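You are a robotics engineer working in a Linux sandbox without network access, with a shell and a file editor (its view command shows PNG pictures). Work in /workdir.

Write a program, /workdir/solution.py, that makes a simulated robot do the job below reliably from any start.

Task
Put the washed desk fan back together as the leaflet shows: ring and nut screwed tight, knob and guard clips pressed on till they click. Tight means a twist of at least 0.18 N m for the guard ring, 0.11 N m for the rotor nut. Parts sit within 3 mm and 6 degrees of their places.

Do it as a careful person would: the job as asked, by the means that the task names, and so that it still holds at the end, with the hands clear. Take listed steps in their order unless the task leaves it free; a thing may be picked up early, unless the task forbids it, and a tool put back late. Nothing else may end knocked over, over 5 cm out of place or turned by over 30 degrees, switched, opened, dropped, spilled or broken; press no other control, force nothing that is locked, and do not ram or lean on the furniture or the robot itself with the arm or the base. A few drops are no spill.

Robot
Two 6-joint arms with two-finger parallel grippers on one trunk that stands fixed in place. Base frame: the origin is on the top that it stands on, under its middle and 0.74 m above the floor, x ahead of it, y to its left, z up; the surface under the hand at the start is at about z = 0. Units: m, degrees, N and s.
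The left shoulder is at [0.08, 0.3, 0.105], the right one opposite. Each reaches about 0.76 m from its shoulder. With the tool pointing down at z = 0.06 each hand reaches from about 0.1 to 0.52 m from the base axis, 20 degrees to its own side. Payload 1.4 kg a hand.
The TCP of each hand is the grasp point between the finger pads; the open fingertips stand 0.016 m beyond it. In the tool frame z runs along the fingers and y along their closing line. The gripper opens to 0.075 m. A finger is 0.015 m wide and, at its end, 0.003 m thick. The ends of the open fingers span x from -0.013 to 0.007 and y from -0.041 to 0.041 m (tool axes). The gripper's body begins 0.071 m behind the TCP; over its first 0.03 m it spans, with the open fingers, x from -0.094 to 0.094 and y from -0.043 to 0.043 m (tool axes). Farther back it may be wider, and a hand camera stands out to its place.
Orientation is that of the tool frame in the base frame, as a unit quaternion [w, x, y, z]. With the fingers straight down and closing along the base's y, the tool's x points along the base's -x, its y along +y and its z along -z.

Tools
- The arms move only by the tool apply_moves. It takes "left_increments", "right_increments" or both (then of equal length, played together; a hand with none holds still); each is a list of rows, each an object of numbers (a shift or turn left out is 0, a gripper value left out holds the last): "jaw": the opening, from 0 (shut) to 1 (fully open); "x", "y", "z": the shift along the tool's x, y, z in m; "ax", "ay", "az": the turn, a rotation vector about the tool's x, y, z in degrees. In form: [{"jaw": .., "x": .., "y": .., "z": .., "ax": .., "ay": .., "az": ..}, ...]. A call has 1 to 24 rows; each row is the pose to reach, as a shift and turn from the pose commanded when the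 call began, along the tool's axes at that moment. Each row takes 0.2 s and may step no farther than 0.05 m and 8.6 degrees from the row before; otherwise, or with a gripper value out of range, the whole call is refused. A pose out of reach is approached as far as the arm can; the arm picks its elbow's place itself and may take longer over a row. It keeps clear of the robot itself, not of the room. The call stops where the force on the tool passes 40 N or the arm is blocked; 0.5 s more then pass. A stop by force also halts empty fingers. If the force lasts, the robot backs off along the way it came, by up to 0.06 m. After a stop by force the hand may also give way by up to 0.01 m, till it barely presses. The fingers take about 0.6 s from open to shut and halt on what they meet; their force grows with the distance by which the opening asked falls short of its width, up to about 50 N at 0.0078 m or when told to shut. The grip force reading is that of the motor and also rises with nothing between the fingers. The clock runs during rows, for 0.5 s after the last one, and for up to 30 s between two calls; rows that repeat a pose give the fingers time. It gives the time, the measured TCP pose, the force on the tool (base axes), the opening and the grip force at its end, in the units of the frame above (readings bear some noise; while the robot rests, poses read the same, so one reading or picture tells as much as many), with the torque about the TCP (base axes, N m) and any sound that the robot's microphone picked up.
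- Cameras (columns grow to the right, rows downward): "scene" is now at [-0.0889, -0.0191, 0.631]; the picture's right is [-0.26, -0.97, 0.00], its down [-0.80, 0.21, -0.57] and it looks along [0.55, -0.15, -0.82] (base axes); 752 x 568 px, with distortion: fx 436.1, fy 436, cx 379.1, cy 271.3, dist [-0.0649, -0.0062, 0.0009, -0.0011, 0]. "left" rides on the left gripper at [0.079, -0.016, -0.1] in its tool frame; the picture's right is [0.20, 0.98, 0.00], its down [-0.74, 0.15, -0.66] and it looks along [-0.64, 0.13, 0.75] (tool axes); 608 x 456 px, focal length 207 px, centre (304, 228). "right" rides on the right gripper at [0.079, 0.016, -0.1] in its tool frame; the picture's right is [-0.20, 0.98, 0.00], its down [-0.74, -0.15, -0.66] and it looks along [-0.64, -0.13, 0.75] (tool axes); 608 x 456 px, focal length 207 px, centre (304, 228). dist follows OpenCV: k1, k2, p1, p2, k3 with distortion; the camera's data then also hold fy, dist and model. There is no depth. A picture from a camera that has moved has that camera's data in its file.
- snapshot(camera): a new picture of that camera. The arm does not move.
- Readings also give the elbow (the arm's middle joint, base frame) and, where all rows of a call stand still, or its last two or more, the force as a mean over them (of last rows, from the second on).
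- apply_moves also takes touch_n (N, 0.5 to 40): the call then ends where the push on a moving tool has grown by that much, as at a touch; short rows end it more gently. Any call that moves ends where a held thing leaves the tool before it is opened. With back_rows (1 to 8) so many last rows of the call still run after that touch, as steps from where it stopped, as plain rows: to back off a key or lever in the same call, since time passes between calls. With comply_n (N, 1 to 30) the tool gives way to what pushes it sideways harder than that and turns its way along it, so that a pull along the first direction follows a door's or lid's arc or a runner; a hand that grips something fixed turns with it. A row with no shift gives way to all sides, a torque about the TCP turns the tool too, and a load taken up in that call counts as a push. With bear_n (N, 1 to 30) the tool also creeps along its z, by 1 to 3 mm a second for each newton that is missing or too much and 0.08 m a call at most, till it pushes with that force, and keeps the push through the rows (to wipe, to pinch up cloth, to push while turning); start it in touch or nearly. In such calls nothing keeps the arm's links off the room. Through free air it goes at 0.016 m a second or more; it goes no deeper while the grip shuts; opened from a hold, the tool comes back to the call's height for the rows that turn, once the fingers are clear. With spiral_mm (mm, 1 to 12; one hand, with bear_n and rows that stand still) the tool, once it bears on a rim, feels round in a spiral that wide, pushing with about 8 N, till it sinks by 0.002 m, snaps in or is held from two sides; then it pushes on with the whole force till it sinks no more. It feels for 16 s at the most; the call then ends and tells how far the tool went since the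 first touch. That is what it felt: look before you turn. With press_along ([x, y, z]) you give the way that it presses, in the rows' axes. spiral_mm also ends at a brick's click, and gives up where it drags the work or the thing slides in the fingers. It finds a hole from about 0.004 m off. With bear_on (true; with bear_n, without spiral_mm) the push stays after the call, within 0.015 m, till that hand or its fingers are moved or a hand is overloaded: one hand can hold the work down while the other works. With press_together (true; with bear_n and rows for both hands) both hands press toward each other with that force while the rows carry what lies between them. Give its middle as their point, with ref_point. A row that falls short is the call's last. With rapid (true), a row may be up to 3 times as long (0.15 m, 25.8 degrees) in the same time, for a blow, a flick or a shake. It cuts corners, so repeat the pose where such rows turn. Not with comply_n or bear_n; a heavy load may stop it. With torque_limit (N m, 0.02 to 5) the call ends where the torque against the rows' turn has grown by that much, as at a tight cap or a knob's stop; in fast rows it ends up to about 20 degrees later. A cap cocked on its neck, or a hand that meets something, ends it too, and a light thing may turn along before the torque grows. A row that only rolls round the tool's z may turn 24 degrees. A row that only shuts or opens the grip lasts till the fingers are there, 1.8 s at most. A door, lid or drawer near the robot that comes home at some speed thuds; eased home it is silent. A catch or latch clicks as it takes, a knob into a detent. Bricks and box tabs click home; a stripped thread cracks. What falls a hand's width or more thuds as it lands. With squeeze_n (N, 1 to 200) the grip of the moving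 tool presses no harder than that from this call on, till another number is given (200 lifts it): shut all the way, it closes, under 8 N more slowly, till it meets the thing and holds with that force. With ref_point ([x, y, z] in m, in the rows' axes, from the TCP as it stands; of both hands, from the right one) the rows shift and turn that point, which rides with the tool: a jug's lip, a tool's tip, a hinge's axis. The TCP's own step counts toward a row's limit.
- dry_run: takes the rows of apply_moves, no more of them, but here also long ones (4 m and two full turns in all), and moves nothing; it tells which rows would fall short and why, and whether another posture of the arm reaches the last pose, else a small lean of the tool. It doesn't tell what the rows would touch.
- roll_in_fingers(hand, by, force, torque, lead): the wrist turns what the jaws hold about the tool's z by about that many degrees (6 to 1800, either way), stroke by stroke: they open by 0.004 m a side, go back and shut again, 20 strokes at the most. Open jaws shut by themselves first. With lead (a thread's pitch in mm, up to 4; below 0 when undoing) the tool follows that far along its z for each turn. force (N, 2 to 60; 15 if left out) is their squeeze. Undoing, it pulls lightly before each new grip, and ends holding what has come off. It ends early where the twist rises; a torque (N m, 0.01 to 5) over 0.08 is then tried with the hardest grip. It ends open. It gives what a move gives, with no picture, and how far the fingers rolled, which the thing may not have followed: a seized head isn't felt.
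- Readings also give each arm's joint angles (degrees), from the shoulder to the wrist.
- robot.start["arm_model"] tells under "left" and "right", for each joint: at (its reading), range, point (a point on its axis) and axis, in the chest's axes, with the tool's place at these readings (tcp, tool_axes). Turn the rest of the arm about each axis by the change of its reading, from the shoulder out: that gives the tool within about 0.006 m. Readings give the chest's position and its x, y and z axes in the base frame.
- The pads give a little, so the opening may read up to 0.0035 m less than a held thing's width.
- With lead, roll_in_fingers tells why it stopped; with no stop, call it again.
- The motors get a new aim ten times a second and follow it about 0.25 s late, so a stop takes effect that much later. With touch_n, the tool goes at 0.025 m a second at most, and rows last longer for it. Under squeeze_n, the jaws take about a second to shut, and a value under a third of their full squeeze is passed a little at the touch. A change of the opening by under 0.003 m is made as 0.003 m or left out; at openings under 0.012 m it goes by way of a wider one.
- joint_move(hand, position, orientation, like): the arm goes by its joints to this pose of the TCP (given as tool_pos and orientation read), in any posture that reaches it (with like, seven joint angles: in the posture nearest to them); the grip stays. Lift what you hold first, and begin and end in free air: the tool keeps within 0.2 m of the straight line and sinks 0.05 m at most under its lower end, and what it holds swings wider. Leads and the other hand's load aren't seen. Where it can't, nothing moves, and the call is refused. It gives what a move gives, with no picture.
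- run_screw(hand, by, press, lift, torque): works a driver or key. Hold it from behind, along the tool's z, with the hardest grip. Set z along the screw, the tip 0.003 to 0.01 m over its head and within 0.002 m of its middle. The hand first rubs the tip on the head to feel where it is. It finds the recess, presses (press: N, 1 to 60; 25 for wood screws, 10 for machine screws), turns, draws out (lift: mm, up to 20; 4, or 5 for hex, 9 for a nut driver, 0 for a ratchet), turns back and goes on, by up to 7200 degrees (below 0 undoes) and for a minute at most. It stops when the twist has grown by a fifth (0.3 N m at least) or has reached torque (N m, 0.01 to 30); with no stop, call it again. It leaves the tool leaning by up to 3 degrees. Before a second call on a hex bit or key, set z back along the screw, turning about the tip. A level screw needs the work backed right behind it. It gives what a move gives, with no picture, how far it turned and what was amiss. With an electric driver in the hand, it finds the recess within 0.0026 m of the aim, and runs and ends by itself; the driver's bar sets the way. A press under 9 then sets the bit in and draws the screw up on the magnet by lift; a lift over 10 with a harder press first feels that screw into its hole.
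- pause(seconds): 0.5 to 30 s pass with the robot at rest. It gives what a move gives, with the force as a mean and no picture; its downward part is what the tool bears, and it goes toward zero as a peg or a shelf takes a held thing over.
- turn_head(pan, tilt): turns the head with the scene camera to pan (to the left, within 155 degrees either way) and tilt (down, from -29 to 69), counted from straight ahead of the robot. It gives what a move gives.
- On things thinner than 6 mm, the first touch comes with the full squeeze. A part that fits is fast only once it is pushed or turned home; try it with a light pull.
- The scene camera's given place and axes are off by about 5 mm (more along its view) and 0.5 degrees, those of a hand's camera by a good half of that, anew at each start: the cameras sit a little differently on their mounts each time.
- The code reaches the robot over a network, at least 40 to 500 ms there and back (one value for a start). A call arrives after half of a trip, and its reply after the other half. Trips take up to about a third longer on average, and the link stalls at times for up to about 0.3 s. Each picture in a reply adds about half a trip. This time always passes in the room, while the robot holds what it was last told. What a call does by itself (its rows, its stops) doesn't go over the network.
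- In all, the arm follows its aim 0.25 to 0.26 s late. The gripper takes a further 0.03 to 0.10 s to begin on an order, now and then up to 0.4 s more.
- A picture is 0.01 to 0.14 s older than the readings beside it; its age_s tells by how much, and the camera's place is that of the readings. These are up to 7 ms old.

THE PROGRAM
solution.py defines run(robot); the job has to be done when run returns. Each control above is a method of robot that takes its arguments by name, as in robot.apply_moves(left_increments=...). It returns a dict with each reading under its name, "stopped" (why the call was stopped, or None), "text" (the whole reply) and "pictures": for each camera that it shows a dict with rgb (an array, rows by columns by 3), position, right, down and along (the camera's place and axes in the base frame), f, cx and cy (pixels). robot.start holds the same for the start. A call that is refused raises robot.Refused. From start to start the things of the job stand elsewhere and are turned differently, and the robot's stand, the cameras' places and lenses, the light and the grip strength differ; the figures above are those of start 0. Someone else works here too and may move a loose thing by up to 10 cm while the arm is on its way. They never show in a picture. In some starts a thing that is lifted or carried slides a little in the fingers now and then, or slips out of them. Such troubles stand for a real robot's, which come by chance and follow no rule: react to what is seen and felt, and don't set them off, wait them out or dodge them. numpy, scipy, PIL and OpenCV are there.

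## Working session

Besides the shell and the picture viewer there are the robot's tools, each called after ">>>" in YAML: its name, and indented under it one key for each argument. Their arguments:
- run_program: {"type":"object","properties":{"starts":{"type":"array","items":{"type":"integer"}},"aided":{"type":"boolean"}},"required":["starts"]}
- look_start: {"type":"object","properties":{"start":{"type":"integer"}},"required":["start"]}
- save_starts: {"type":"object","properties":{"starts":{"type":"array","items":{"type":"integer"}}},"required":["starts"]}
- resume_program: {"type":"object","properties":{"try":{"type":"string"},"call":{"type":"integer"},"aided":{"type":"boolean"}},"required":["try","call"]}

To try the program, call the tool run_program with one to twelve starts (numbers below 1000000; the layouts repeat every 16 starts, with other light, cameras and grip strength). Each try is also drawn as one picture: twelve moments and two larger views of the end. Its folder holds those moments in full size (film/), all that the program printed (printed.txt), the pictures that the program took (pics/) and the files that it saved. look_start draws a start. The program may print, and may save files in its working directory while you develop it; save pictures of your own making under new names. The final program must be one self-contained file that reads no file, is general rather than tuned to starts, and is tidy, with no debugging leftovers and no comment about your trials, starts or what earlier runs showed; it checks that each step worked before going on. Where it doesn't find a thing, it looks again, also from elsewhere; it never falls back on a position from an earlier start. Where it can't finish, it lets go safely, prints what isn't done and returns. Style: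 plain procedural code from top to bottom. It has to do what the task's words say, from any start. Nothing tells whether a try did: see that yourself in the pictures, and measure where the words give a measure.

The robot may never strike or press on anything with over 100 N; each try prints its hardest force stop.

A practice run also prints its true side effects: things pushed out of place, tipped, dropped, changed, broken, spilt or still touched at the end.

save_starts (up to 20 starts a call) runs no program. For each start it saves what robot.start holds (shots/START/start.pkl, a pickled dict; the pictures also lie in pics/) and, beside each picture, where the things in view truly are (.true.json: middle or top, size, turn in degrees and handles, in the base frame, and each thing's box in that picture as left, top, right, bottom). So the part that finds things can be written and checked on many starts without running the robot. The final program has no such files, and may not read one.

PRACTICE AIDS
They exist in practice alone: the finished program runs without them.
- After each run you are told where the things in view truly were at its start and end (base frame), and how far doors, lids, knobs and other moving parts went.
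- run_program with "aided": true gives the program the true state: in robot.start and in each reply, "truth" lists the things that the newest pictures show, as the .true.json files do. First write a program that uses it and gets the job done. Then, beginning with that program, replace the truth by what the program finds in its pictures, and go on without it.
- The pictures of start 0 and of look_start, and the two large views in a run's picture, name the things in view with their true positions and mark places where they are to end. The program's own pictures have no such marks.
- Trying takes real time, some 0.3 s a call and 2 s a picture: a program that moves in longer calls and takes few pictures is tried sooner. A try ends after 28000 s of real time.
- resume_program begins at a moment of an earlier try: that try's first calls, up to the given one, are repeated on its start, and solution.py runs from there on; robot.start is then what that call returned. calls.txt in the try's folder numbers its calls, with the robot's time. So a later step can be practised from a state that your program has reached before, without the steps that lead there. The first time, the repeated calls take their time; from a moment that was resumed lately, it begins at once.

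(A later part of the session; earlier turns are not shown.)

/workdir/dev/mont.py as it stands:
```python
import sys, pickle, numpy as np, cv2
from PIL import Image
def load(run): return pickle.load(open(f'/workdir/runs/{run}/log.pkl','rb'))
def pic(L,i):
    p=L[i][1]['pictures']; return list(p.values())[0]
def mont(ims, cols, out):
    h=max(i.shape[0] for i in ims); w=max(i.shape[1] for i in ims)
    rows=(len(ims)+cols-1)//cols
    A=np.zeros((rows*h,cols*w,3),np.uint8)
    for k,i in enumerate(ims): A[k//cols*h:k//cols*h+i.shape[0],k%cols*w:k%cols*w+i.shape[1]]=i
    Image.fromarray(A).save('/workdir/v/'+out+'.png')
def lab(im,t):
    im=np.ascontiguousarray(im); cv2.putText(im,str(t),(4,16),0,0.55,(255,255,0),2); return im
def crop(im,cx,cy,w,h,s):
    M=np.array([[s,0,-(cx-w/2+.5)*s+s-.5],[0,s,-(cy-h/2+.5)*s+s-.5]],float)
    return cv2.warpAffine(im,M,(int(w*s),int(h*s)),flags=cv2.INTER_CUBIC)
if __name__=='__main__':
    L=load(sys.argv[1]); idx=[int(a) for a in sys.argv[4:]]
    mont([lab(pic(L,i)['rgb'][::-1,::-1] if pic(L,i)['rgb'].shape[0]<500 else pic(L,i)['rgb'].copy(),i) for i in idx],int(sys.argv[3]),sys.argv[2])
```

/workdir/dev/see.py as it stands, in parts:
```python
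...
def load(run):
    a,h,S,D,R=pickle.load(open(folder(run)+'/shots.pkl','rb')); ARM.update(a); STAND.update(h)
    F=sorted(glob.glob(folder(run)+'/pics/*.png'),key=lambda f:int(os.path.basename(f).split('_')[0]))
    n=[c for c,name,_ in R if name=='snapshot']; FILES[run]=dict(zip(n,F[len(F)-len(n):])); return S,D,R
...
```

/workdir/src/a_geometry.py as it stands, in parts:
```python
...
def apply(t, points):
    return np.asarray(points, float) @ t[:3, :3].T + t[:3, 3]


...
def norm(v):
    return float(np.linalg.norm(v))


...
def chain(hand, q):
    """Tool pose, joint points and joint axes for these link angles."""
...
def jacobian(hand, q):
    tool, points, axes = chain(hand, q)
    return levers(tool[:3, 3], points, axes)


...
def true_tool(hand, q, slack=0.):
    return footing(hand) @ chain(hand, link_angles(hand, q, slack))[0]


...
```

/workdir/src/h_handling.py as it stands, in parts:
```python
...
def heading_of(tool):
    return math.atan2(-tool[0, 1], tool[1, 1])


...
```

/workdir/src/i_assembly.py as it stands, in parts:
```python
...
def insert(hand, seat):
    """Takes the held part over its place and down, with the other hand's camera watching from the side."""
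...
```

View /workdir/v/a.png

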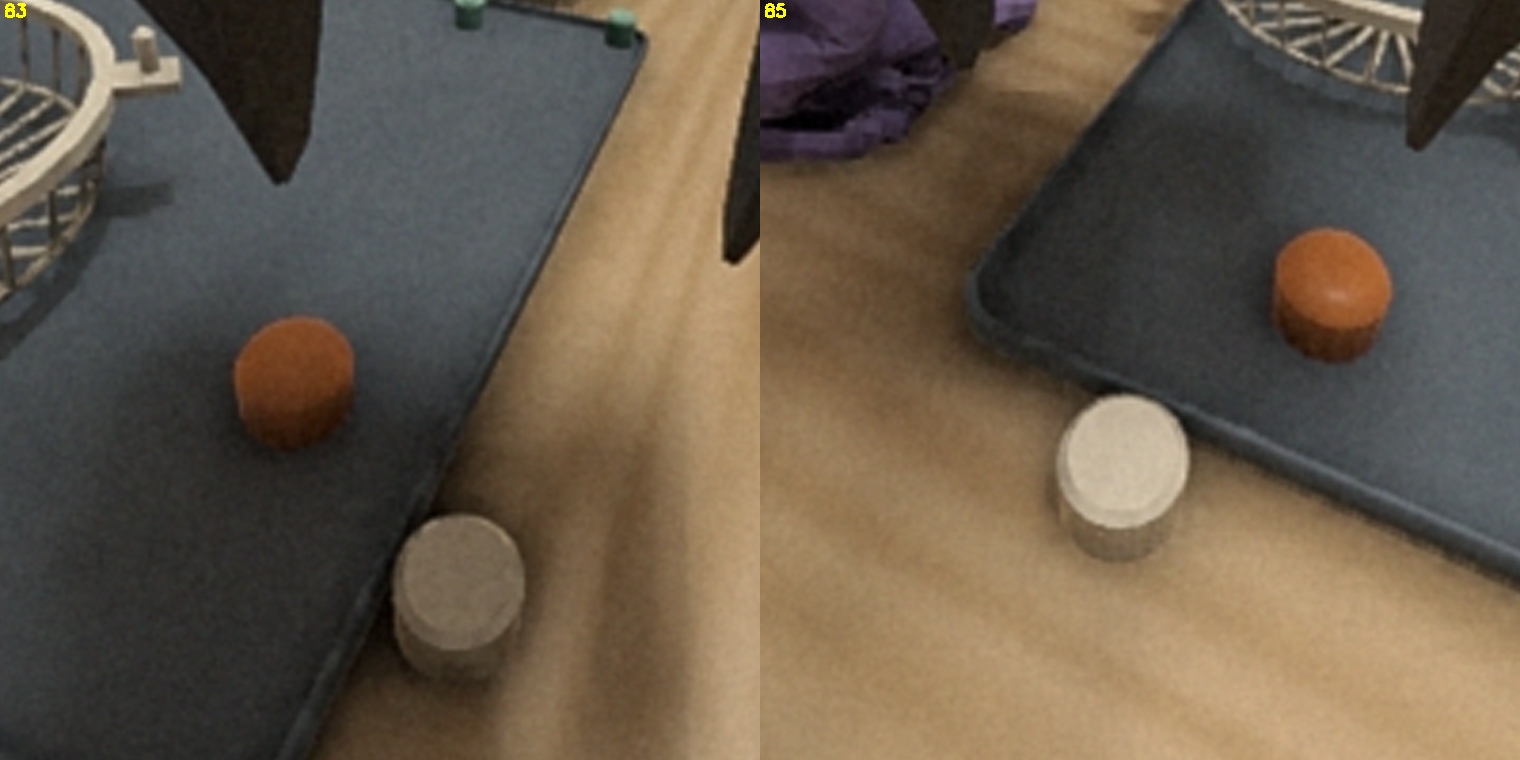

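```bash
cd /workdir && grep -l -i "nut" runs/02*/printed.txt; for r in 025 026 027; do echo == $r; cut -c1-190 runs/${r}_start3/printed.txt | tail -32; done
```

```text
runs/024_start3/printed.txt
runs/025_start3/printed.txt
runs/026_start3/printed.txt
runs/027_start3/printed.txt
runs/028_start3/printed.txt
== 025
 fit look d1 nut (403.3 187.3 6.2 | -0.1 0.5 -54.6) f0.76 n132
 choose nut score 1.20 tilt 20 rel 4 -0 ease 1.00 1.00
 fit above d2 nut (403.4 187.7 6.2 | -0.1 0.5 -54.6) f0.05 n76
 fit look d4 nut (473.7 164.7 5.8 | -0.2 -0.3 -51.1) f0.83 n132
 choose nut score 1.20 tilt 20 rel -3 -0 ease 1.00 1.00
 fit above d5 nut (474.1 165.7 5.8 | -0.3 -0.4 -51.2) f0.87 n77
 take (True, True, True) gap 26.4 57.8 grip err [-0.33 -0.67  0.38]
True True
 meas hover d7 rel (0.0 -0.8 181.0 | -0.7 -0.9 92.8) f 0.86 0.64 n 78 dgrip [0.91 0.27 0.45] sd [0.33 0.38 0.29] sway [array([2.5, 0.7, 2.2])]
 meas hover d9 rel (-0.7 -0.5 172.6 | 0.3 -0.4 93.1) f 0.69 0.56 n 77 dgrip [-0.47  0.1   0.65] sd [0.39 0.45 0.32] sway [array([-0.6, -2.7, -0. ])]
 meas hover d11 rel (0.5 -1.2 174.3 | 1.0 -0.3 93.7) f 0.69 0.64 n 78 dgrip [ 0.48 -0.19 -0.74] sd [0.39 0.42 0.29] sway [array([1.2, 0.1, 2.3])]
CK nut_hover call 444 t=702.3
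[ -0.15  -0.63 163.53]  nut z164.0 yaw -85
 meas touch d13 rel (0.5 -0.6 163.7 | -0.7 -1.4 93.8) f 0.84 0.64 n 81 dgrip [0.26 0.16 0.  ] sd [0.34 0.37 0.27] sway [array([1.5, 0.8, 1.7])]
-4 [  0.66  -0.84 163.82] -0.07 [-0.3, -0.4, 1.7] [-0.11  0.57  0.02  0.58 -0.29 -0.49]  body z0.0 yaw -90 rotor z125.0 yaw 0 nut z164.0 yaw -90
-8 [  1.04  -0.81 163.44] -0.14 [-0.6, 2.4, 1.1] [-0.11  0.87  0.45  0.56 -0.25 -0.8 ]  body z0.0 yaw -90 rotor z125.0 yaw 0 nut z164.0 yaw -93
-12 [  0.88  -0.86 163.82] -0.10 [0.3, -4.0, 3.2] [ 0.05 -0.17  0.88  0.01  0.08 -0.57]  body z0.0 yaw -90 rotor z125.0 yaw 0 nut z164.0 yaw -97
-8 [  1.24  -0.98 163.83] 0.07 [0.9, -1.5, 2.4] [ 0.07 -0.16  0.89  0.    0.48  0.46]  body z0.0 yaw -90 rotor z125.0 yaw 0 nut z164.0 yaw -94
-4 [  1.09  -1.03 163.89] 0.06 [2.2, -2.9, 4.0] [-0.   -0.05  0.75  0.15  0.27  0.47]  body z0.0 yaw -90 rotor z125.0 yaw 0 nut z164.0 yaw -90
0 [  1.01  -0.91 163.67] 0.08 [-0.5, 2.5, 1.3] [0.03 0.45 0.53 0.03 0.31 0.39]  body z0.0 yaw -90 rotor z125.0 yaw 0 nut z164.0 yaw -86
4 [  0.63  -0.28 163.88] 0.03 [-1.0, 2.3, 0.8] [ 0.11  0.32  1.11 -0.05  0.49  0.6 ]  body z0.0 yaw -90 rotor z125.0 yaw 0 nut z164.0 yaw -82
8 [  0.98  -0.06 164.14] 0.03 [-0.1, 0.8, 0.9] [ 0.05 -0.14  0.89  0.17  0.46  0.48]  body z0.0 yaw -90 rotor z125.0 yaw 0 nut z164.0 yaw -78
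12 [  0.73  -0.49 163.42] 0.09 [-2.7, 5.4, -1.1] [0.18 1.04 0.19 0.9  0.63 0.7 ]  body z0.0 yaw -90 rotor z125.0 yaw 0 nut z164.0 yaw -74
== 026
-420 [  0.02  -1.01 159.75] -0.03 [-0.51]  body z0.0 yaw -90 rotor z125.0 yaw 0 nut z162.0 yaw -145
-480 [ -0.43  -0.24 159.47] -0.08 [-0.49]  
-540 [  0.11  -0.72 158.84] -0.06 [-0.58]  body z0.0 yaw -90 rotor z125.0 yaw 0 nut z162.0 yaw 95
-600 [ -0.4   -0.48 159.45] -0.09 [-0.3]  
-660 [ -0.02  -0.83 159.35] -0.07 [-0.46]  body z0.0 yaw -90 rotor z125.0 yaw 0 nut z162.0 yaw -25
-720 [ -0.44   0.08 159.6 ] -0.07 [-0.36]  
-780 [  0.34  -0.38 159.24] -0.07 [-0.1]  body z0.0 yaw -90 rotor z125.0 yaw 0 nut z161.0 yaw -146
-840 [  0.02  -0.4  159.41] -0.06 [-0.59]  
-900 [  0.63  -0.67 158.84] -0.02 [-0.53]  body z0.0 yaw -90 rotor z125.0 yaw 0 nut z161.0 yaw 95
-960 [ -0.26  -0.87 157.94] -0.06 [-0.4]  
-1020 [ -0.16  -1.1  157.69] -0.05 [-0.19]  body z0.0 yaw -90 rotor z125.0 yaw 0 nut z160.0 yaw -25
-1080 [ -0.42  -0.2  158.1 ] -0.08 [-0.28]  
-1140 [  0.02  -0.83 157.5 ] -0.05 [-0.59]  body z0.0 yaw -90 rotor z125.0 yaw 0 nut z160.0 yaw -145
-1200 [ -0.49  -0.84 156.56] -0.08 [-0.62]  
-1260 [ -0.21  -1.26 156.03] -0.04 [0.04]  body z0.0 yaw -90 rotor z125.0 yaw 0 nut z159.0 yaw 94
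-1320 [ -0.22  -0.94 156.4 ] -0.04 [-0.42]  
-1380 [ -0.24  -1.36 156.32] -0.04 [-0.21]  body z0.0 yaw -90 rotor z125.0 yaw -1 nut z159.0 yaw -26
-1440 [ -0.57  -0.36 155.67] -0.05 [-0.13]  
-1500 [  0.17  -0.73 155.14] -0.02 [-0.6]  body z0.0 yaw -90 rotor z126.0 yaw -1 nut z159.0 yaw -146
-1560 [ -0.32  -0.68 155.17] -0.05 [-0.19]  
-1620 [ -0.22  -0.82 154.97] -0.09 [-0.2]  body z0.0 yaw -90 rotor z126.0 yaw -1 nut z158.0 yaw 95
-1680 [ -0.63  -0.79 155.08] -0.09 [-0.2]  
-1740 [ -0.09  -1.2  154.75] -0.08 [-0.46]  body z0.0 yaw -90 rotor z125.0 yaw -1 nut z158.0 yaw -25
-1800 [  0.04  -1.75 154.28] -0.07 [-0.37]  
-1860 [ -0.7   -2.08 154.14] -0.05 [0.22]  body z0.0 yaw -90 rotor z125.0 yaw -1 nut z157.0 yaw -145
-1920 [  0.09  -0.67 153.26] -0.07 [-0.63]  
-1980 [  0.04  -1.37 153.16] -0.05 [-0.51]  body z0.0 yaw -90 rotor z125.0 yaw -1 nut z157.0 yaw 95
-2040 [ -0.39  -0.33 153.56] -0.09 [-0.62]  
-2100 [  0.03  -0.85 153.14] -0.08 [-0.29]  body z0.0 yaw -90 rotor z125.0 yaw -1 nut z157.0 yaw -25
-2160 [ -0.13  -0.87 153.42] -0.25 [-1.48]  
body z0.0 yaw -90 rotor z125.0 yaw -1 nut z156.0 yaw -84
CK nut_seat call 555 t=973.0
== 027
-1.5 hand -1.6 -0.29 [-2.2, 0.5, -0.7] [-0.04 -0.19  0.55  0.4  -0.64 -1.35]  w -0.27 body z0.0 yaw -90 rotor z125.0 yaw -1 nut z156.0 yaw -85
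-3.0 hand -2.3 -0.39 [-0.8, -1.6, 0.0] [-0.11 -0.13  0.48  0.4  -1.   -2.08]  w -0.43 body z0.0 yaw -90 rotor z125.0 yaw -1 nut z156.0 yaw -86
-4.5 hand -3.7 -0.41 [-2.2, 0.4, 0.5] [-0.05 -0.07  0.46  0.27 -0.95 -2.14]  w -0.42 body z0.0 yaw -91 rotor z125.0 yaw -3 nut z156.0 yaw -87
-6.0 hand -4.9 -0.43 [-1.9, -0.1, -0.2] [ 0.06 -0.04  0.44  0.24 -0.92 -2.39]  w -0.45 body z0.0 yaw -92 rotor z125.0 yaw -3 nut z156.0 yaw -88
-7.5 hand -6.4 -0.44 [-2.1, -0.1, -0.9] [ 0.13 -0.03  0.4   0.2  -0.85 -2.32]  w -0.42 body z0.0 yaw -93 rotor z125.0 yaw -5 nut z156.0 yaw -89
-9.0 hand -7.9 -0.44 [-4.5, 3.3, -0.6] [ 0.09 -0.02  0.37  0.15 -1.01 -2.27]  w -0.43 body z0.0 yaw -94 rotor z125.0 yaw -6 nut z156.0 yaw -90
-10.5 hand -9.2 -0.39 [-1.5, 1.7, -0.2] [-0.04 -0.05  0.44  0.02 -1.32 -2.6 ]  w -0.51 body z0.0 yaw -95 rotor z125.0 yaw -7 nut z156.0 yaw -91
-12.0 hand -10.6 -0.44 [-2.1, 1.8, 0.0] [-0.02  0.    0.38  0.04 -1.37 -2.64]  w -0.52 body z0.0 yaw -96 rotor z125.0 yaw -8 nut z156.0 yaw -92
-13.5 hand -12.1 -0.45 [-0.4, -1.2, 2.1] [ 0.08  0.08  0.31  0.06 -1.3  -2.53]  w -0.50 body z0.0 yaw -97 rotor z125.0 yaw -9 nut z156.0 yaw -93
-15.0 hand -13.3 -0.48 [-1.1, 1.2, -0.2] [ 0.15  0.01  0.4   0.   -1.31 -2.78]  w -0.52 body z0.0 yaw -98 rotor z125.0 yaw -10 nut z156.0 yaw -94
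-16.5 hand -15.0 -0.47 [-0.4, -0.1, -0.2] [ 0.25  0.07  0.29  0.09 -1.27 -2.43]  w -0.46 body z0.0 yaw -99 rotor z126.0 yaw -11 nut z156.0 yaw -95
-18.0 hand -16.4 -0.50 [-1.1, -0.7, 1.6] [ 0.28  0.18  0.15  0.21 -1.35 -2.57]  w -0.52 body z0.0 yaw -100 rotor z126.0 yaw -12 nut z156.0 yaw -96
 fit body d1 body (265.9 -6.5 -0.1 | -0.2 0.3 -178.9) f0.44 n2121
  truth: body (268.5 -7.9 0.0 | -0.0 0.0 170.0) tilt 0
CK nut_on call 587 t=1003.8
```

```bash
cd /workdir && cat > dev/t_tw.py <<'EOF'
import sys; sys.path.insert(0,'/workdir/dev')
from see import *
S,D,R=load(sys.argv[1]); h=sys.argv[2]; a,b=map(int,sys.argv[3:5])
for c,n,r in R:
    if a<=c<=b and n=='apply_moves':
        q=np.radians(r[h+'_joint angles'])[JOINTS]; T=true_tool(h,q); F=np.array(r[h+'_ft_force']); M=np.array(r[h+'_wrist_torque'])
        tau=jacobian(h,q).T@np.r_[F,M]; P=apply(T,PINCH)
        print(c,'hd %.1f'%(heading_of(T)/DEG),'P',P*1e3,'roll %.1f'%(math.asin(T[2,1])/DEG),'F',F,'M',M,'Mz@P %.2f'%(M+np.cross(T[:3,3]-P,F))[2],'tau',tau,'gap %.1f'%(r[h+'_finger_gap']*1e3))
EOF
python dev/t_tw.py 035_131 left 497 520; python dev/t_tw.py 035_131 right 270 289; python -c "
import pickle,numpy as np
a=pickle.load(open('runs/035_start131/shots.pkl','rb'))[0]; print(np.degrees(a['left']['range']))"
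```

```text
497 hd 8.9 P [263.62  -1.99 169.97] roll 0.1 F [-1.3  4.2 -1.4] M [-0.03 -0.01 -0.03] Mz@P -0.06 tau [-0.38  0.11  1.16  1.02  0.01 -0.2 ] gap 44.5
498 hd 8.9 P [263.62  -1.99 169.97] roll 0.1 F [ 2.  -1.8  1.9] M [ 0.07  0.08 -0.04] Mz@P -0.03 tau [-0.24 -0.37 -0.88 -0.52  0.23  0.02] gap 44.5
499 hd 9.3 P [263.63  -1.41 170.01] roll 0.1 F [0.4 2.1 0.4] M [-0.16  0.1  -0.02] Mz@P -0.03 tau [-0.51 -0.39  0.1   0.28  0.08 -0.01] gap 26.9
500 hd -120.0 P [264.95  -0.73 169.61] roll -0.5 F [-4.8  1.9 -0.4] M [0.09 0.05 0.12] Mz@P 0.15 tau [ 0.94 -0.13  1.08  1.19 -0.3   0.37] gap 26.9
501 hd -120.0 P [265.26  -0.57 169.74] roll -0.5 F [-2.6  1.1 -0.9] M [0.1  0.08 0.05] Mz@P 0.07 tau [ 0.51  0.23  0.87  0.76 -0.11  0.24] gap 26.9
502 hd -119.8 P [265.93   0.01 169.61] roll -0.5 F [-1.1 -0.5 -0.8] M [ 0.08  0.09 -0.02] Mz@P -0.02 tau [ 0.46  0.36  0.43  0.25 -0.14  0.09] gap 26.9
503 hd -119.8 P [265.64   0.29 169.56] roll -0.6 F [-0.5  0.  -0.9] M [-0.01 -0.03  0.  ] Mz@P 0.00 tau [ 0.15  0.25  0.3   0.09  0.02 -0.  ] gap 43.9
504 hd 8.9 P [265.01  -2.8  169.61] roll -0.1 F [-0.4  3.3 -1.9] M [ 0.    0.06 -0.04] Mz@P -0.06 tau [-0.48  0.43  1.15  0.83 -0.02 -0.18] gap 43.9
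505 hd 9.1 P [264.6   -1.88 169.46] roll 0.0 F [-0.9  2.3 -1.3] M [-0.02  0.01 -0.05] Mz@P -0.07 tau [-0.12  0.24  0.81  0.6  -0.08 -0.13] gap 43.9
506 hd 9.6 P [264.89  -1.32 169.77] roll 0.1 F [-1.   3.6 -0.1] M [-0.28 -0.14  0.02] Mz@P -0.00 tau [-0.41 -0.56  0.39  0.54  0.14  0.04] gap 26.5
507 hd -66.9 P [264.72  -1.29 168.85] roll -0.9 F [-0.5  1.7  0. ] M [-0.15  0.11  0.07] Mz@P 0.07 tau [-0.26 -0.19  0.25  0.29 -0.01  0.15] gap 26.5
508 hd -68.2 P [264.66  -1.49 169.46] roll -0.4 F [-2.2  1.5  0.7] M [-0.05  0.1   0.1 ] Mz@P 0.11 tau [ 0.27 -0.42  0.21  0.45 -0.21  0.21] gap 26.5
509 hd -69.8 P [265.53  -0.68 168.75] roll -0.6 F [-1.9  1.4  0.2] M [-0.14  0.1   0.12] Mz@P 0.13 tau [ 0.17 -0.3   0.29  0.4  -0.19  0.24] gap 26.5
510 hd -71.2 P [265.17  -1.14 169.71] roll -0.3 F [-3.1  1.4  0.1] M [-0.07  0.02  0.17] Mz@P 0.19 tau [ 0.49 -0.32  0.46  0.57 -0.25  0.26] gap 26.5
511 hd -72.9 P [265.56  -0.66 169.26] roll -0.4 F [-1.9  2.7 -0.3] M [-0.04 -0.06  0.19] Mz@P 0.20 tau [-0.16 -0.23  0.64  0.66  0.12  0.15] gap 26.5
512 hd -74.2 P [265.86  -0.86 169.14] roll -0.4 F [-1.2  0.1  0.8] M [0.02 0.21 0.15] Mz@P 0.16 tau [ 0.19 -0.19 -0.    0.22 -0.2   0.29] gap 26.5
513 hd -75.4 P [265.62  -0.98 169.19] roll -0.6 F [-2.2  1.5  0. ] M [-0.02  0.04  0.2 ] Mz@P 0.21 tau [ 0.16 -0.2   0.47  0.54 -0.08  0.25] gap 26.5
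514 hd -77.1 P [265.36  -0.97 168.94] roll -0.9 F [-2.1  1.1  0.2] M [0.   0.07 0.15] Mz@P 0.16 tau [ 0.26 -0.2   0.37  0.48 -0.15  0.24] gap 26.5
515 hd -78.6 P [264.09  -1.89 169.34] roll -0.5 F [-3.   2.1  0.1] M [-0.16  0.16  0.12] Mz@P 0.14 tau [ 0.37 -0.34  0.59  0.71 -0.35  0.33] gap 26.5
516 hd -79.7 P [265.67  -0.98 169.53] roll -0.5 F [ 0.2 -0.5  0. ] M [0.09 0.29 0.22] Mz@P 0.22 tau [-0.18  0.3   0.16  0.15 -0.01  0.34] gap 26.5
517 hd -81.4 P [265.39  -1.   169.6 ] roll -0.8 F [-1.4  0.5 -0.2] M [0.14 0.15 0.19] Mz@P 0.20 tau [ 0.13  0.17  0.51  0.5  -0.05  0.28] gap 26.5
518 hd -82.8 P [264.95  -1.24 169.04] roll -0.6 F [-3.1  2.3 -0.8] M [-0.01  0.1   0.27] Mz@P 0.29 tau [ 0.2   0.03  1.04  0.94 -0.11  0.39] gap 26.5
519 hd -82.5 P [265.45  -1.21 169.54] roll -0.6 F [-0.6  0.2  0.5] M [0.01 0.06 0.08] Mz@P 0.08 tau [ 0.06 -0.17 -0.04  0.1  -0.07  0.12] gap 26.5
520 hd -82.5 P [265.45  -1.21 169.54] roll -0.6 F [ 0.2 -0.5 -0.3] M [-0.02 -0.02  0.  ] Mz@P -0.00 tau [ 0.04  0.12 -0.01 -0.1  -0.   -0.02] gap 44.5
270 hd 120.4 P [264.93  -2.99 122.47] roll 0.2 F [-2.9 -2.4 -1.4] M [ 0.   -0.01  0.  ] Mz@P -0.01 tau [ 0.34  0.37  1.19  0.91 -0.09  0.16] gap 60.5
271 hd 121.0 P [266.41  -1.93 122.35] roll -0.2 F [-1.1 -0.4 -0.1] M [ 0.21 -0.26 -0.05] Mz@P -0.05 tau [ 0.19 -0.32 -0.07 -0.08 -0.03 -0.03] gap 41.8
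272 hd 61.4 P [265.94  -1.31 122.21] roll -0.4 F [1.5 0.7 2.1] M [-0.12 -0.08  0.1 ] Mz@P 0.10 tau [-0.19 -0.62 -0.9  -0.38  0.22 -0.18] gap 41.8
273 hd 59.9 P [266.82  -2.12 122.19] roll -0.4 F [-0.2  1.3  2.4] M [-0.16 -0.17  0.08] Mz@P 0.08 tau [ 0.41 -0.76 -0.88 -0.28  0.02 -0.11] gap 41.8
274 hd 58.5 P [265.45  -1.78 121.64] roll -0.4 F [1.1 0.6 1.6] M [-0.17 -0.15  0.07] Mz@P 0.07 tau [-0.12 -0.46 -0.68 -0.29  0.27 -0.16] gap 41.8
275 hd 57.2 P [266.43  -2.05 121.72] roll -0.4 F [-0.5  1.2  4.3] M [-0.24 -0.26  0.09] Mz@P 0.09 tau [ 0.49 -1.4  -1.35 -0.27  0.1  -0.15] gap 41.8
276 hd 55.4 P [265.98  -1.79 121.7 ] roll -0.4 F [0.8 1.  0.7] M [-0.18 -0.04  0.07] Mz@P 0.07 tau [ 0.05 -0.08 -0.38 -0.21  0.12 -0.11] gap 41.8
277 hd 53.9 P [266.91  -2.51 121.71] roll -0.4 F [0.4 2.5 3.3] M [-0.29 -0.21  0.09] Mz@P 0.09 tau [ 0.5  -0.95 -1.37 -0.55  0.09 -0.14] gap 41.8
278 hd 52.6 P [266.5  -2.2 121.7] roll -0.5 F [ 0.1 -0.1  0.1] M [-0.18 -0.11  0.08] Mz@P 0.08 tau [ 0.03  0.04  0.05  0.08  0.18 -0.14] gap 41.8
279 hd 51.3 P [266.7   -2.31 121.71] roll -0.4 F [-0.5  0.6  1.7] M [-0.27 -0.18  0.09] Mz@P 0.09 tau [ 0.36 -0.46 -0.42  0.01  0.13 -0.14] gap 41.8
280 hd 49.5 P [266.9   -2.37 121.72] roll -0.5 F [-0.5 -0.9  0.9] M [-0.28 -0.18  0.08] Mz@P 0.08 tau [ 0.03 -0.21  0.1   0.33  0.29 -0.18] gap 41.8
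281 hd 48.2 P [266.3   -1.81 121.73] roll -0.5 F [-1.4  0.4  0.7] M [-0.22 -0.24  0.12] Mz@P 0.12 tau [ 0.61 -0.21 -0.05  0.13  0.04 -0.16] gap 41.8
282 hd 46.6 P [266.61  -1.87 121.76] roll -0.5 F [ 0.1 -0.6  1.3] M [-0.17 -0.09  0.07] Mz@P 0.07 tau [-0.08 -0.36 -0.19  0.14  0.21 -0.14] gap 41.8
283 hd 45.3 P [266.68  -2.31 121.7 ] roll -0.5 F [-1.5 -2.5 -0.5] M [-0.26 -0.26  0.11] Mz@P 0.11 tau [ 0.02  0.15  0.88  0.77  0.36 -0.24] gap 41.8
284 hd 44.3 P [266.56  -2.05 121.72] roll -0.5 F [-1.6 -1.1  1.1] M [-0.22 -0.24  0.17] Mz@P 0.17 tau [ 0.4  -0.38  0.15  0.44  0.15 -0.24] gap 41.8
285 hd 43.2 P [266.44  -2.32 121.68] roll -0.6 F [-1.5 -2.5  0.2] M [-0.22 -0.14  0.21] Mz@P 0.21 tau [ 0.12 -0.04  0.72  0.79  0.21 -0.3 ] gap 41.8
286 hd 42.0 P [266.54  -2.17 121.71] roll -0.6 F [-2.3 -1.6  0. ] M [-0.03 -0.15  0.27] Mz@P 0.27 tau [ 0.6  -0.13  0.56  0.58 -0.1  -0.27] gap 41.8
287 hd 40.8 P [266.41  -1.81 121.57] roll -0.6 F [-1.8 -3.2  0.6] M [ 0.01 -0.11  0.41] Mz@P 0.41 tau [ 0.26 -0.36  0.62  0.79  0.02 -0.45] gap 41.8
288 hd 41.0 P [266.01  -2.1  121.49] roll -0.6 F [-0.9 -0.7  1.1] M [ 0.02  0.04 -0.03] Mz@P -0.03 tau [ 0.08 -0.39 -0.05  0.24 -0.09  0.05] gap 41.8
289 hd 41.0 P [266.01  -2.1  121.49] roll -0.6 F [1.  1.5 0.5] M [0.02 0.01 0.  ] Mz@P -0.00 tau [ 0.03 -0.14 -0.58 -0.46 -0.03  0.02] gap 59.8
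[[-148.  173.]
 [ -88.  118.]
 [   2.  175.]
 [ -88.   88.]
 [   2.  178.]
 [-118.  118.]]
```

```bash
cd /workdir && cat > dev/t_self.py <<'EOF'
import sys; sys.path.insert(0,'/workdir/dev')
from see import *
for run in sys.argv[1:]:
    S,D,R=load(run); out=[]
    for c,n,r in R:
        for h in HANDS:
            if h+'_joint angles' in r:
                q=np.radians(r[h+'_joint angles'])[JOINTS]; T,P,A=chain(h,q); cam=apply(T,ARM[h]['camera'][:3,3])
                seg=np.linspace(P[1],P[2],27); d=np.linalg.norm(seg-cam,axis=1); k=d.argmin()
                out.append((round(d[k]*1e3),k,c,h,tuple(np.degrees(q).round()), round(norm(cam-[*P[0,:2],0.05])*1e3)))
    for o in sorted(out)[:12]: print(run,*o[:4],np.array(o[4]),o[5])
print(ARM['left']['point'], ARM['left']['axis'], ARM['right']['axis'])
EOF
python dev/t_self.py 035_128 035_131; grep -n "would meet" runs/*/printed.txt | cut -c1-250 | head
```

```text
035_128 53 9 86 left [ 33. -48. 130.  81.  88.   0.] 158
035_128 53 9 87 left [ 33. -48. 130.  81.  88.   0.] 157
035_128 81 0 92 left [ 48. -25. 148.  56.  90. -45.] 113
035_128 81 4 82 left [ 36. -37. 133.  71.  77. -41.] 144
035_128 83 3 93 left [ 47. -27. 142.  66.  89. -44.] 131
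035_128 84 0 90 left [ 48. -26. 148.  58.  89. -48.] 115
035_128 84 0 91 left [ 48. -25. 148.  58.  89. -48.] 114
035_128 90 3 88 left [ 48. -28. 142.  66.  89. -47.] 136
035_128 115 3 84 left [ 29. -37. 133.  70. 100.  41.] 166
035_128 125 6 72 right [ 28. -18. 118.  61.  91.  -0.] 193
035_128 125 6 73 right [ 28. -18. 118.  61.  91.  -0.] 193
035_128 126 6 71 right [ 28. -18. 118.  61.  91.  -0.] 193
035_131 63 8 563 left [ 16. -44. 129.  75.  90.   1.] 155
035_131 63 8 565 left [ 17. -44. 129.  75.  90.   1.] 155
035_131 87 3 93 left [ 25. -28. 130.  58.  90.   1.] 147
035_131 87 3 95 left [ 25. -28. 130.  58.  90.   1.] 146
035_131 93 0 947 left [ -8. -40. 152.  24.  89.  -0.] 117
035_131 93 0 952 left [ -7. -40. 151.  25.  91.   1.] 119
035_131 94 8 566 left [ 10.   8. 122.  74.  87.   7.] 176
035_131 95 6 568 left [  9.  12. 126.  66.  87.   6.] 155
035_131 95 9 571 left [  9.   9. 121.  74.  87.   6.] 179
035_131 96 6 569 left [  9.  13. 126.  65.  87.   6.] 154
035_131 96 6 570 left [  9.  13. 126.  66.  87.   6.] 154
035_131 97 3 559 left [  8. -38. 135.  70.  76. -53.] 148
[[0.06 0.3  0.06]
 [0.08 0.3  0.1 ]
 [0.19 0.3  0.34]
 [0.45 0.3  0.36]
 [0.48 0.3  0.28]
 [0.44 0.3  0.25]] [[ 0.    0.   -1.  ]
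 [ 0.01  1.    0.  ]
 [ 0.01  1.    0.  ]
 [ 0.01  1.    0.  ]
 [ 1.   -0.01 -0.01]
 [ 0.01  0.01  1.  ]] [[ 0.    0.    1.  ]
 [-0.01  1.    0.  ]
 [-0.01  1.    0.  ]
 [-0.01  1.    0.  ]
 [-1.   -0.01  0.03]
 [-0.03  0.01 -1.  ]]
runs/019_start3/printed.txt:12:[-18.06 -17.71 148.84] left hand out of reach, approached as far as the arm can: row 1 (row 1: the arm would meet the other arm; short by 0.004 m and 1.0 degrees)
runs/019_start3/printed.txt:14:30 [-18.01 -17.66 148.91] 0.06 [2.1, 1.5, 1.6] [-0.05  0.12  0.06  0.05  0.12 -0.04] left hand out of reach, approached as far as the arm can: row 1 (row 1: the arm would meet the other arm; short by 0.012 m and 4.0 deg
runs/019_start3/printed.txt:15:-30 [-18.01 -17.59 148.91] 0.02 [2.9, 1.4, 2.3] [-0.05  0.12  0.06  0.05  0.12 -0.04] left hand out of reach, approached as far as the arm can: row 1 (row 1: the arm would meet the other arm; short by 0.01 m and 3.0 deg
runs/019_start3/printed.txt:16:-30 [-18.01 -17.59 148.91] 0.02 [2.3, 1.4, 2.4] [-0.05  0.12  0.06  0.05  0.12 -0.04] left hand out of reach, approached as far as the arm can: row 1 (row 1: the arm would meet the other arm; short by 0.01 m and 3.0 deg
runs/019_start3/printed.txt:17:-30 [-18.01 -17.59 148.83] -0.01 [3.2, 0.5, 2.3] [-0.05  0.12  0.06  0.05  0.12 -0.04] left hand out of reach, approached as far as the arm can: row 1 (row 1: the arm would meet the other arm; short by 0.009 m and 3.0 d
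runs/019_start3/printed.txt:18:30 [-18.01 -17.59 148.83] 0.02 [2.3, 0.9, 2.1] [-0.05  0.12  0.06  0.05  0.12 -0.04] left hand out of reach, approached as far as the arm can: row 1 (row 1: the arm would meet the other arm; short by 0.011 m and 4.0 deg
runs/019_start3/printed.txt:19:30 [-18.01 -17.59 148.83] -0.00 [1.7, 1.4, 2.4] [-0.05  0.12  0.06  0.05  0.12 -0.04] left hand out of reach, approached as far as the arm can: row 1 (row 1: the arm would meet the other arm; short by 0.012 m and 4.0 de
runs/033_start115/printed.txt:10:left hand out of reach, approached as far as the arm can: row 5 (row 5: the arm would meet the robot's bo
```

```bash
cd /workdir && python dev/t_tw.py 035_131 left 135 145 | cut -c1-140; python dev/see.py 035_131 3 500 d24 d25 w26 w31 138 2>&1 | tail -1;  python dev/see.py 035_131 3 500 d24 d25 w26 w31
```

```text
135 hd -9.3 P [385.41 465.86  85.06] roll 0.4 F [-0.8 -1.3  1.4] M [0.   0.1  0.04] Mz@P 0.05 tau [ 0.25 -0.39  0.01  0.33 -0.09  0.1 ] gap 
137 hd -9.3 P [385.45 466.14  51.83] roll -0.1 F [-0.1  0.5  1.4] M [-0.02  0.07  0.01] Mz@P 0.01 tau [-0.19 -0.42 -0.4  -0.05  0.08 -0.  ] 
138 hd -9.2 P [387.2  467.08  48.92] roll -0.1 F [-0.8  0.1  0.4] M [-0.04  0.05  0.  ] Mz@P 0.00 tau [-0.17 -0.05  0.14  0.19  0.06  0.02] 
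139 hd -9.4 P [387.86 466.01  49.53] roll -0.0 F [1.2 0.  0.7] M [-0.02 -0.07 -0.03] Mz@P -0.03 tau [ 0.24 -0.34 -0.57 -0.34 -0.17 -0.03] ga
140 hd -9.8 P [387.81 465.46  49.45] roll 0.0 F [-1.   0.   1.4] M [ 0.04 -0.03  0.  ] Mz@P 0.00 tau [-0.17 -0.5  -0.21  0.08  0.07 -0.01] g
141 hd -9.7 P [387.15 465.8   49.36] roll -0.0 F [-0.5 -0.7  0.2] M [ 0.05 -0.02 -0.03] Mz@P -0.03 tau [ 0.17 -0.08  0.13  0.13 -0.05 -0.02]
142 hd -9.4 P [387.31 464.89  48.77] roll -0.3 F [-1.4  0.7  0. ] M [ 0.   -0.02 -0.01] Mz@P -0.01 tau [-0.46  0.02  0.24  0.19  0.2  -0.03]
143 hd -9.0 P [391.71 462.93  49.07] roll -1.1 F [ 0.5 -0.2  1.7] M [-0.31  0.15  0.05] Mz@P 0.05 tau [ 0.1  -0.33 -0.33  0.11 -0.26  0.2 ] 
144 hd -8.8 P [389.69 463.39  84.84] roll -1.3 F [ 0.7  0.7 -1.7] M [ 0.04 -0.03 -0.01] Mz@P -0.01 tau [-0.1   0.54  0.22 -0.18  0.1  -0.06]
KeyError: 138
```

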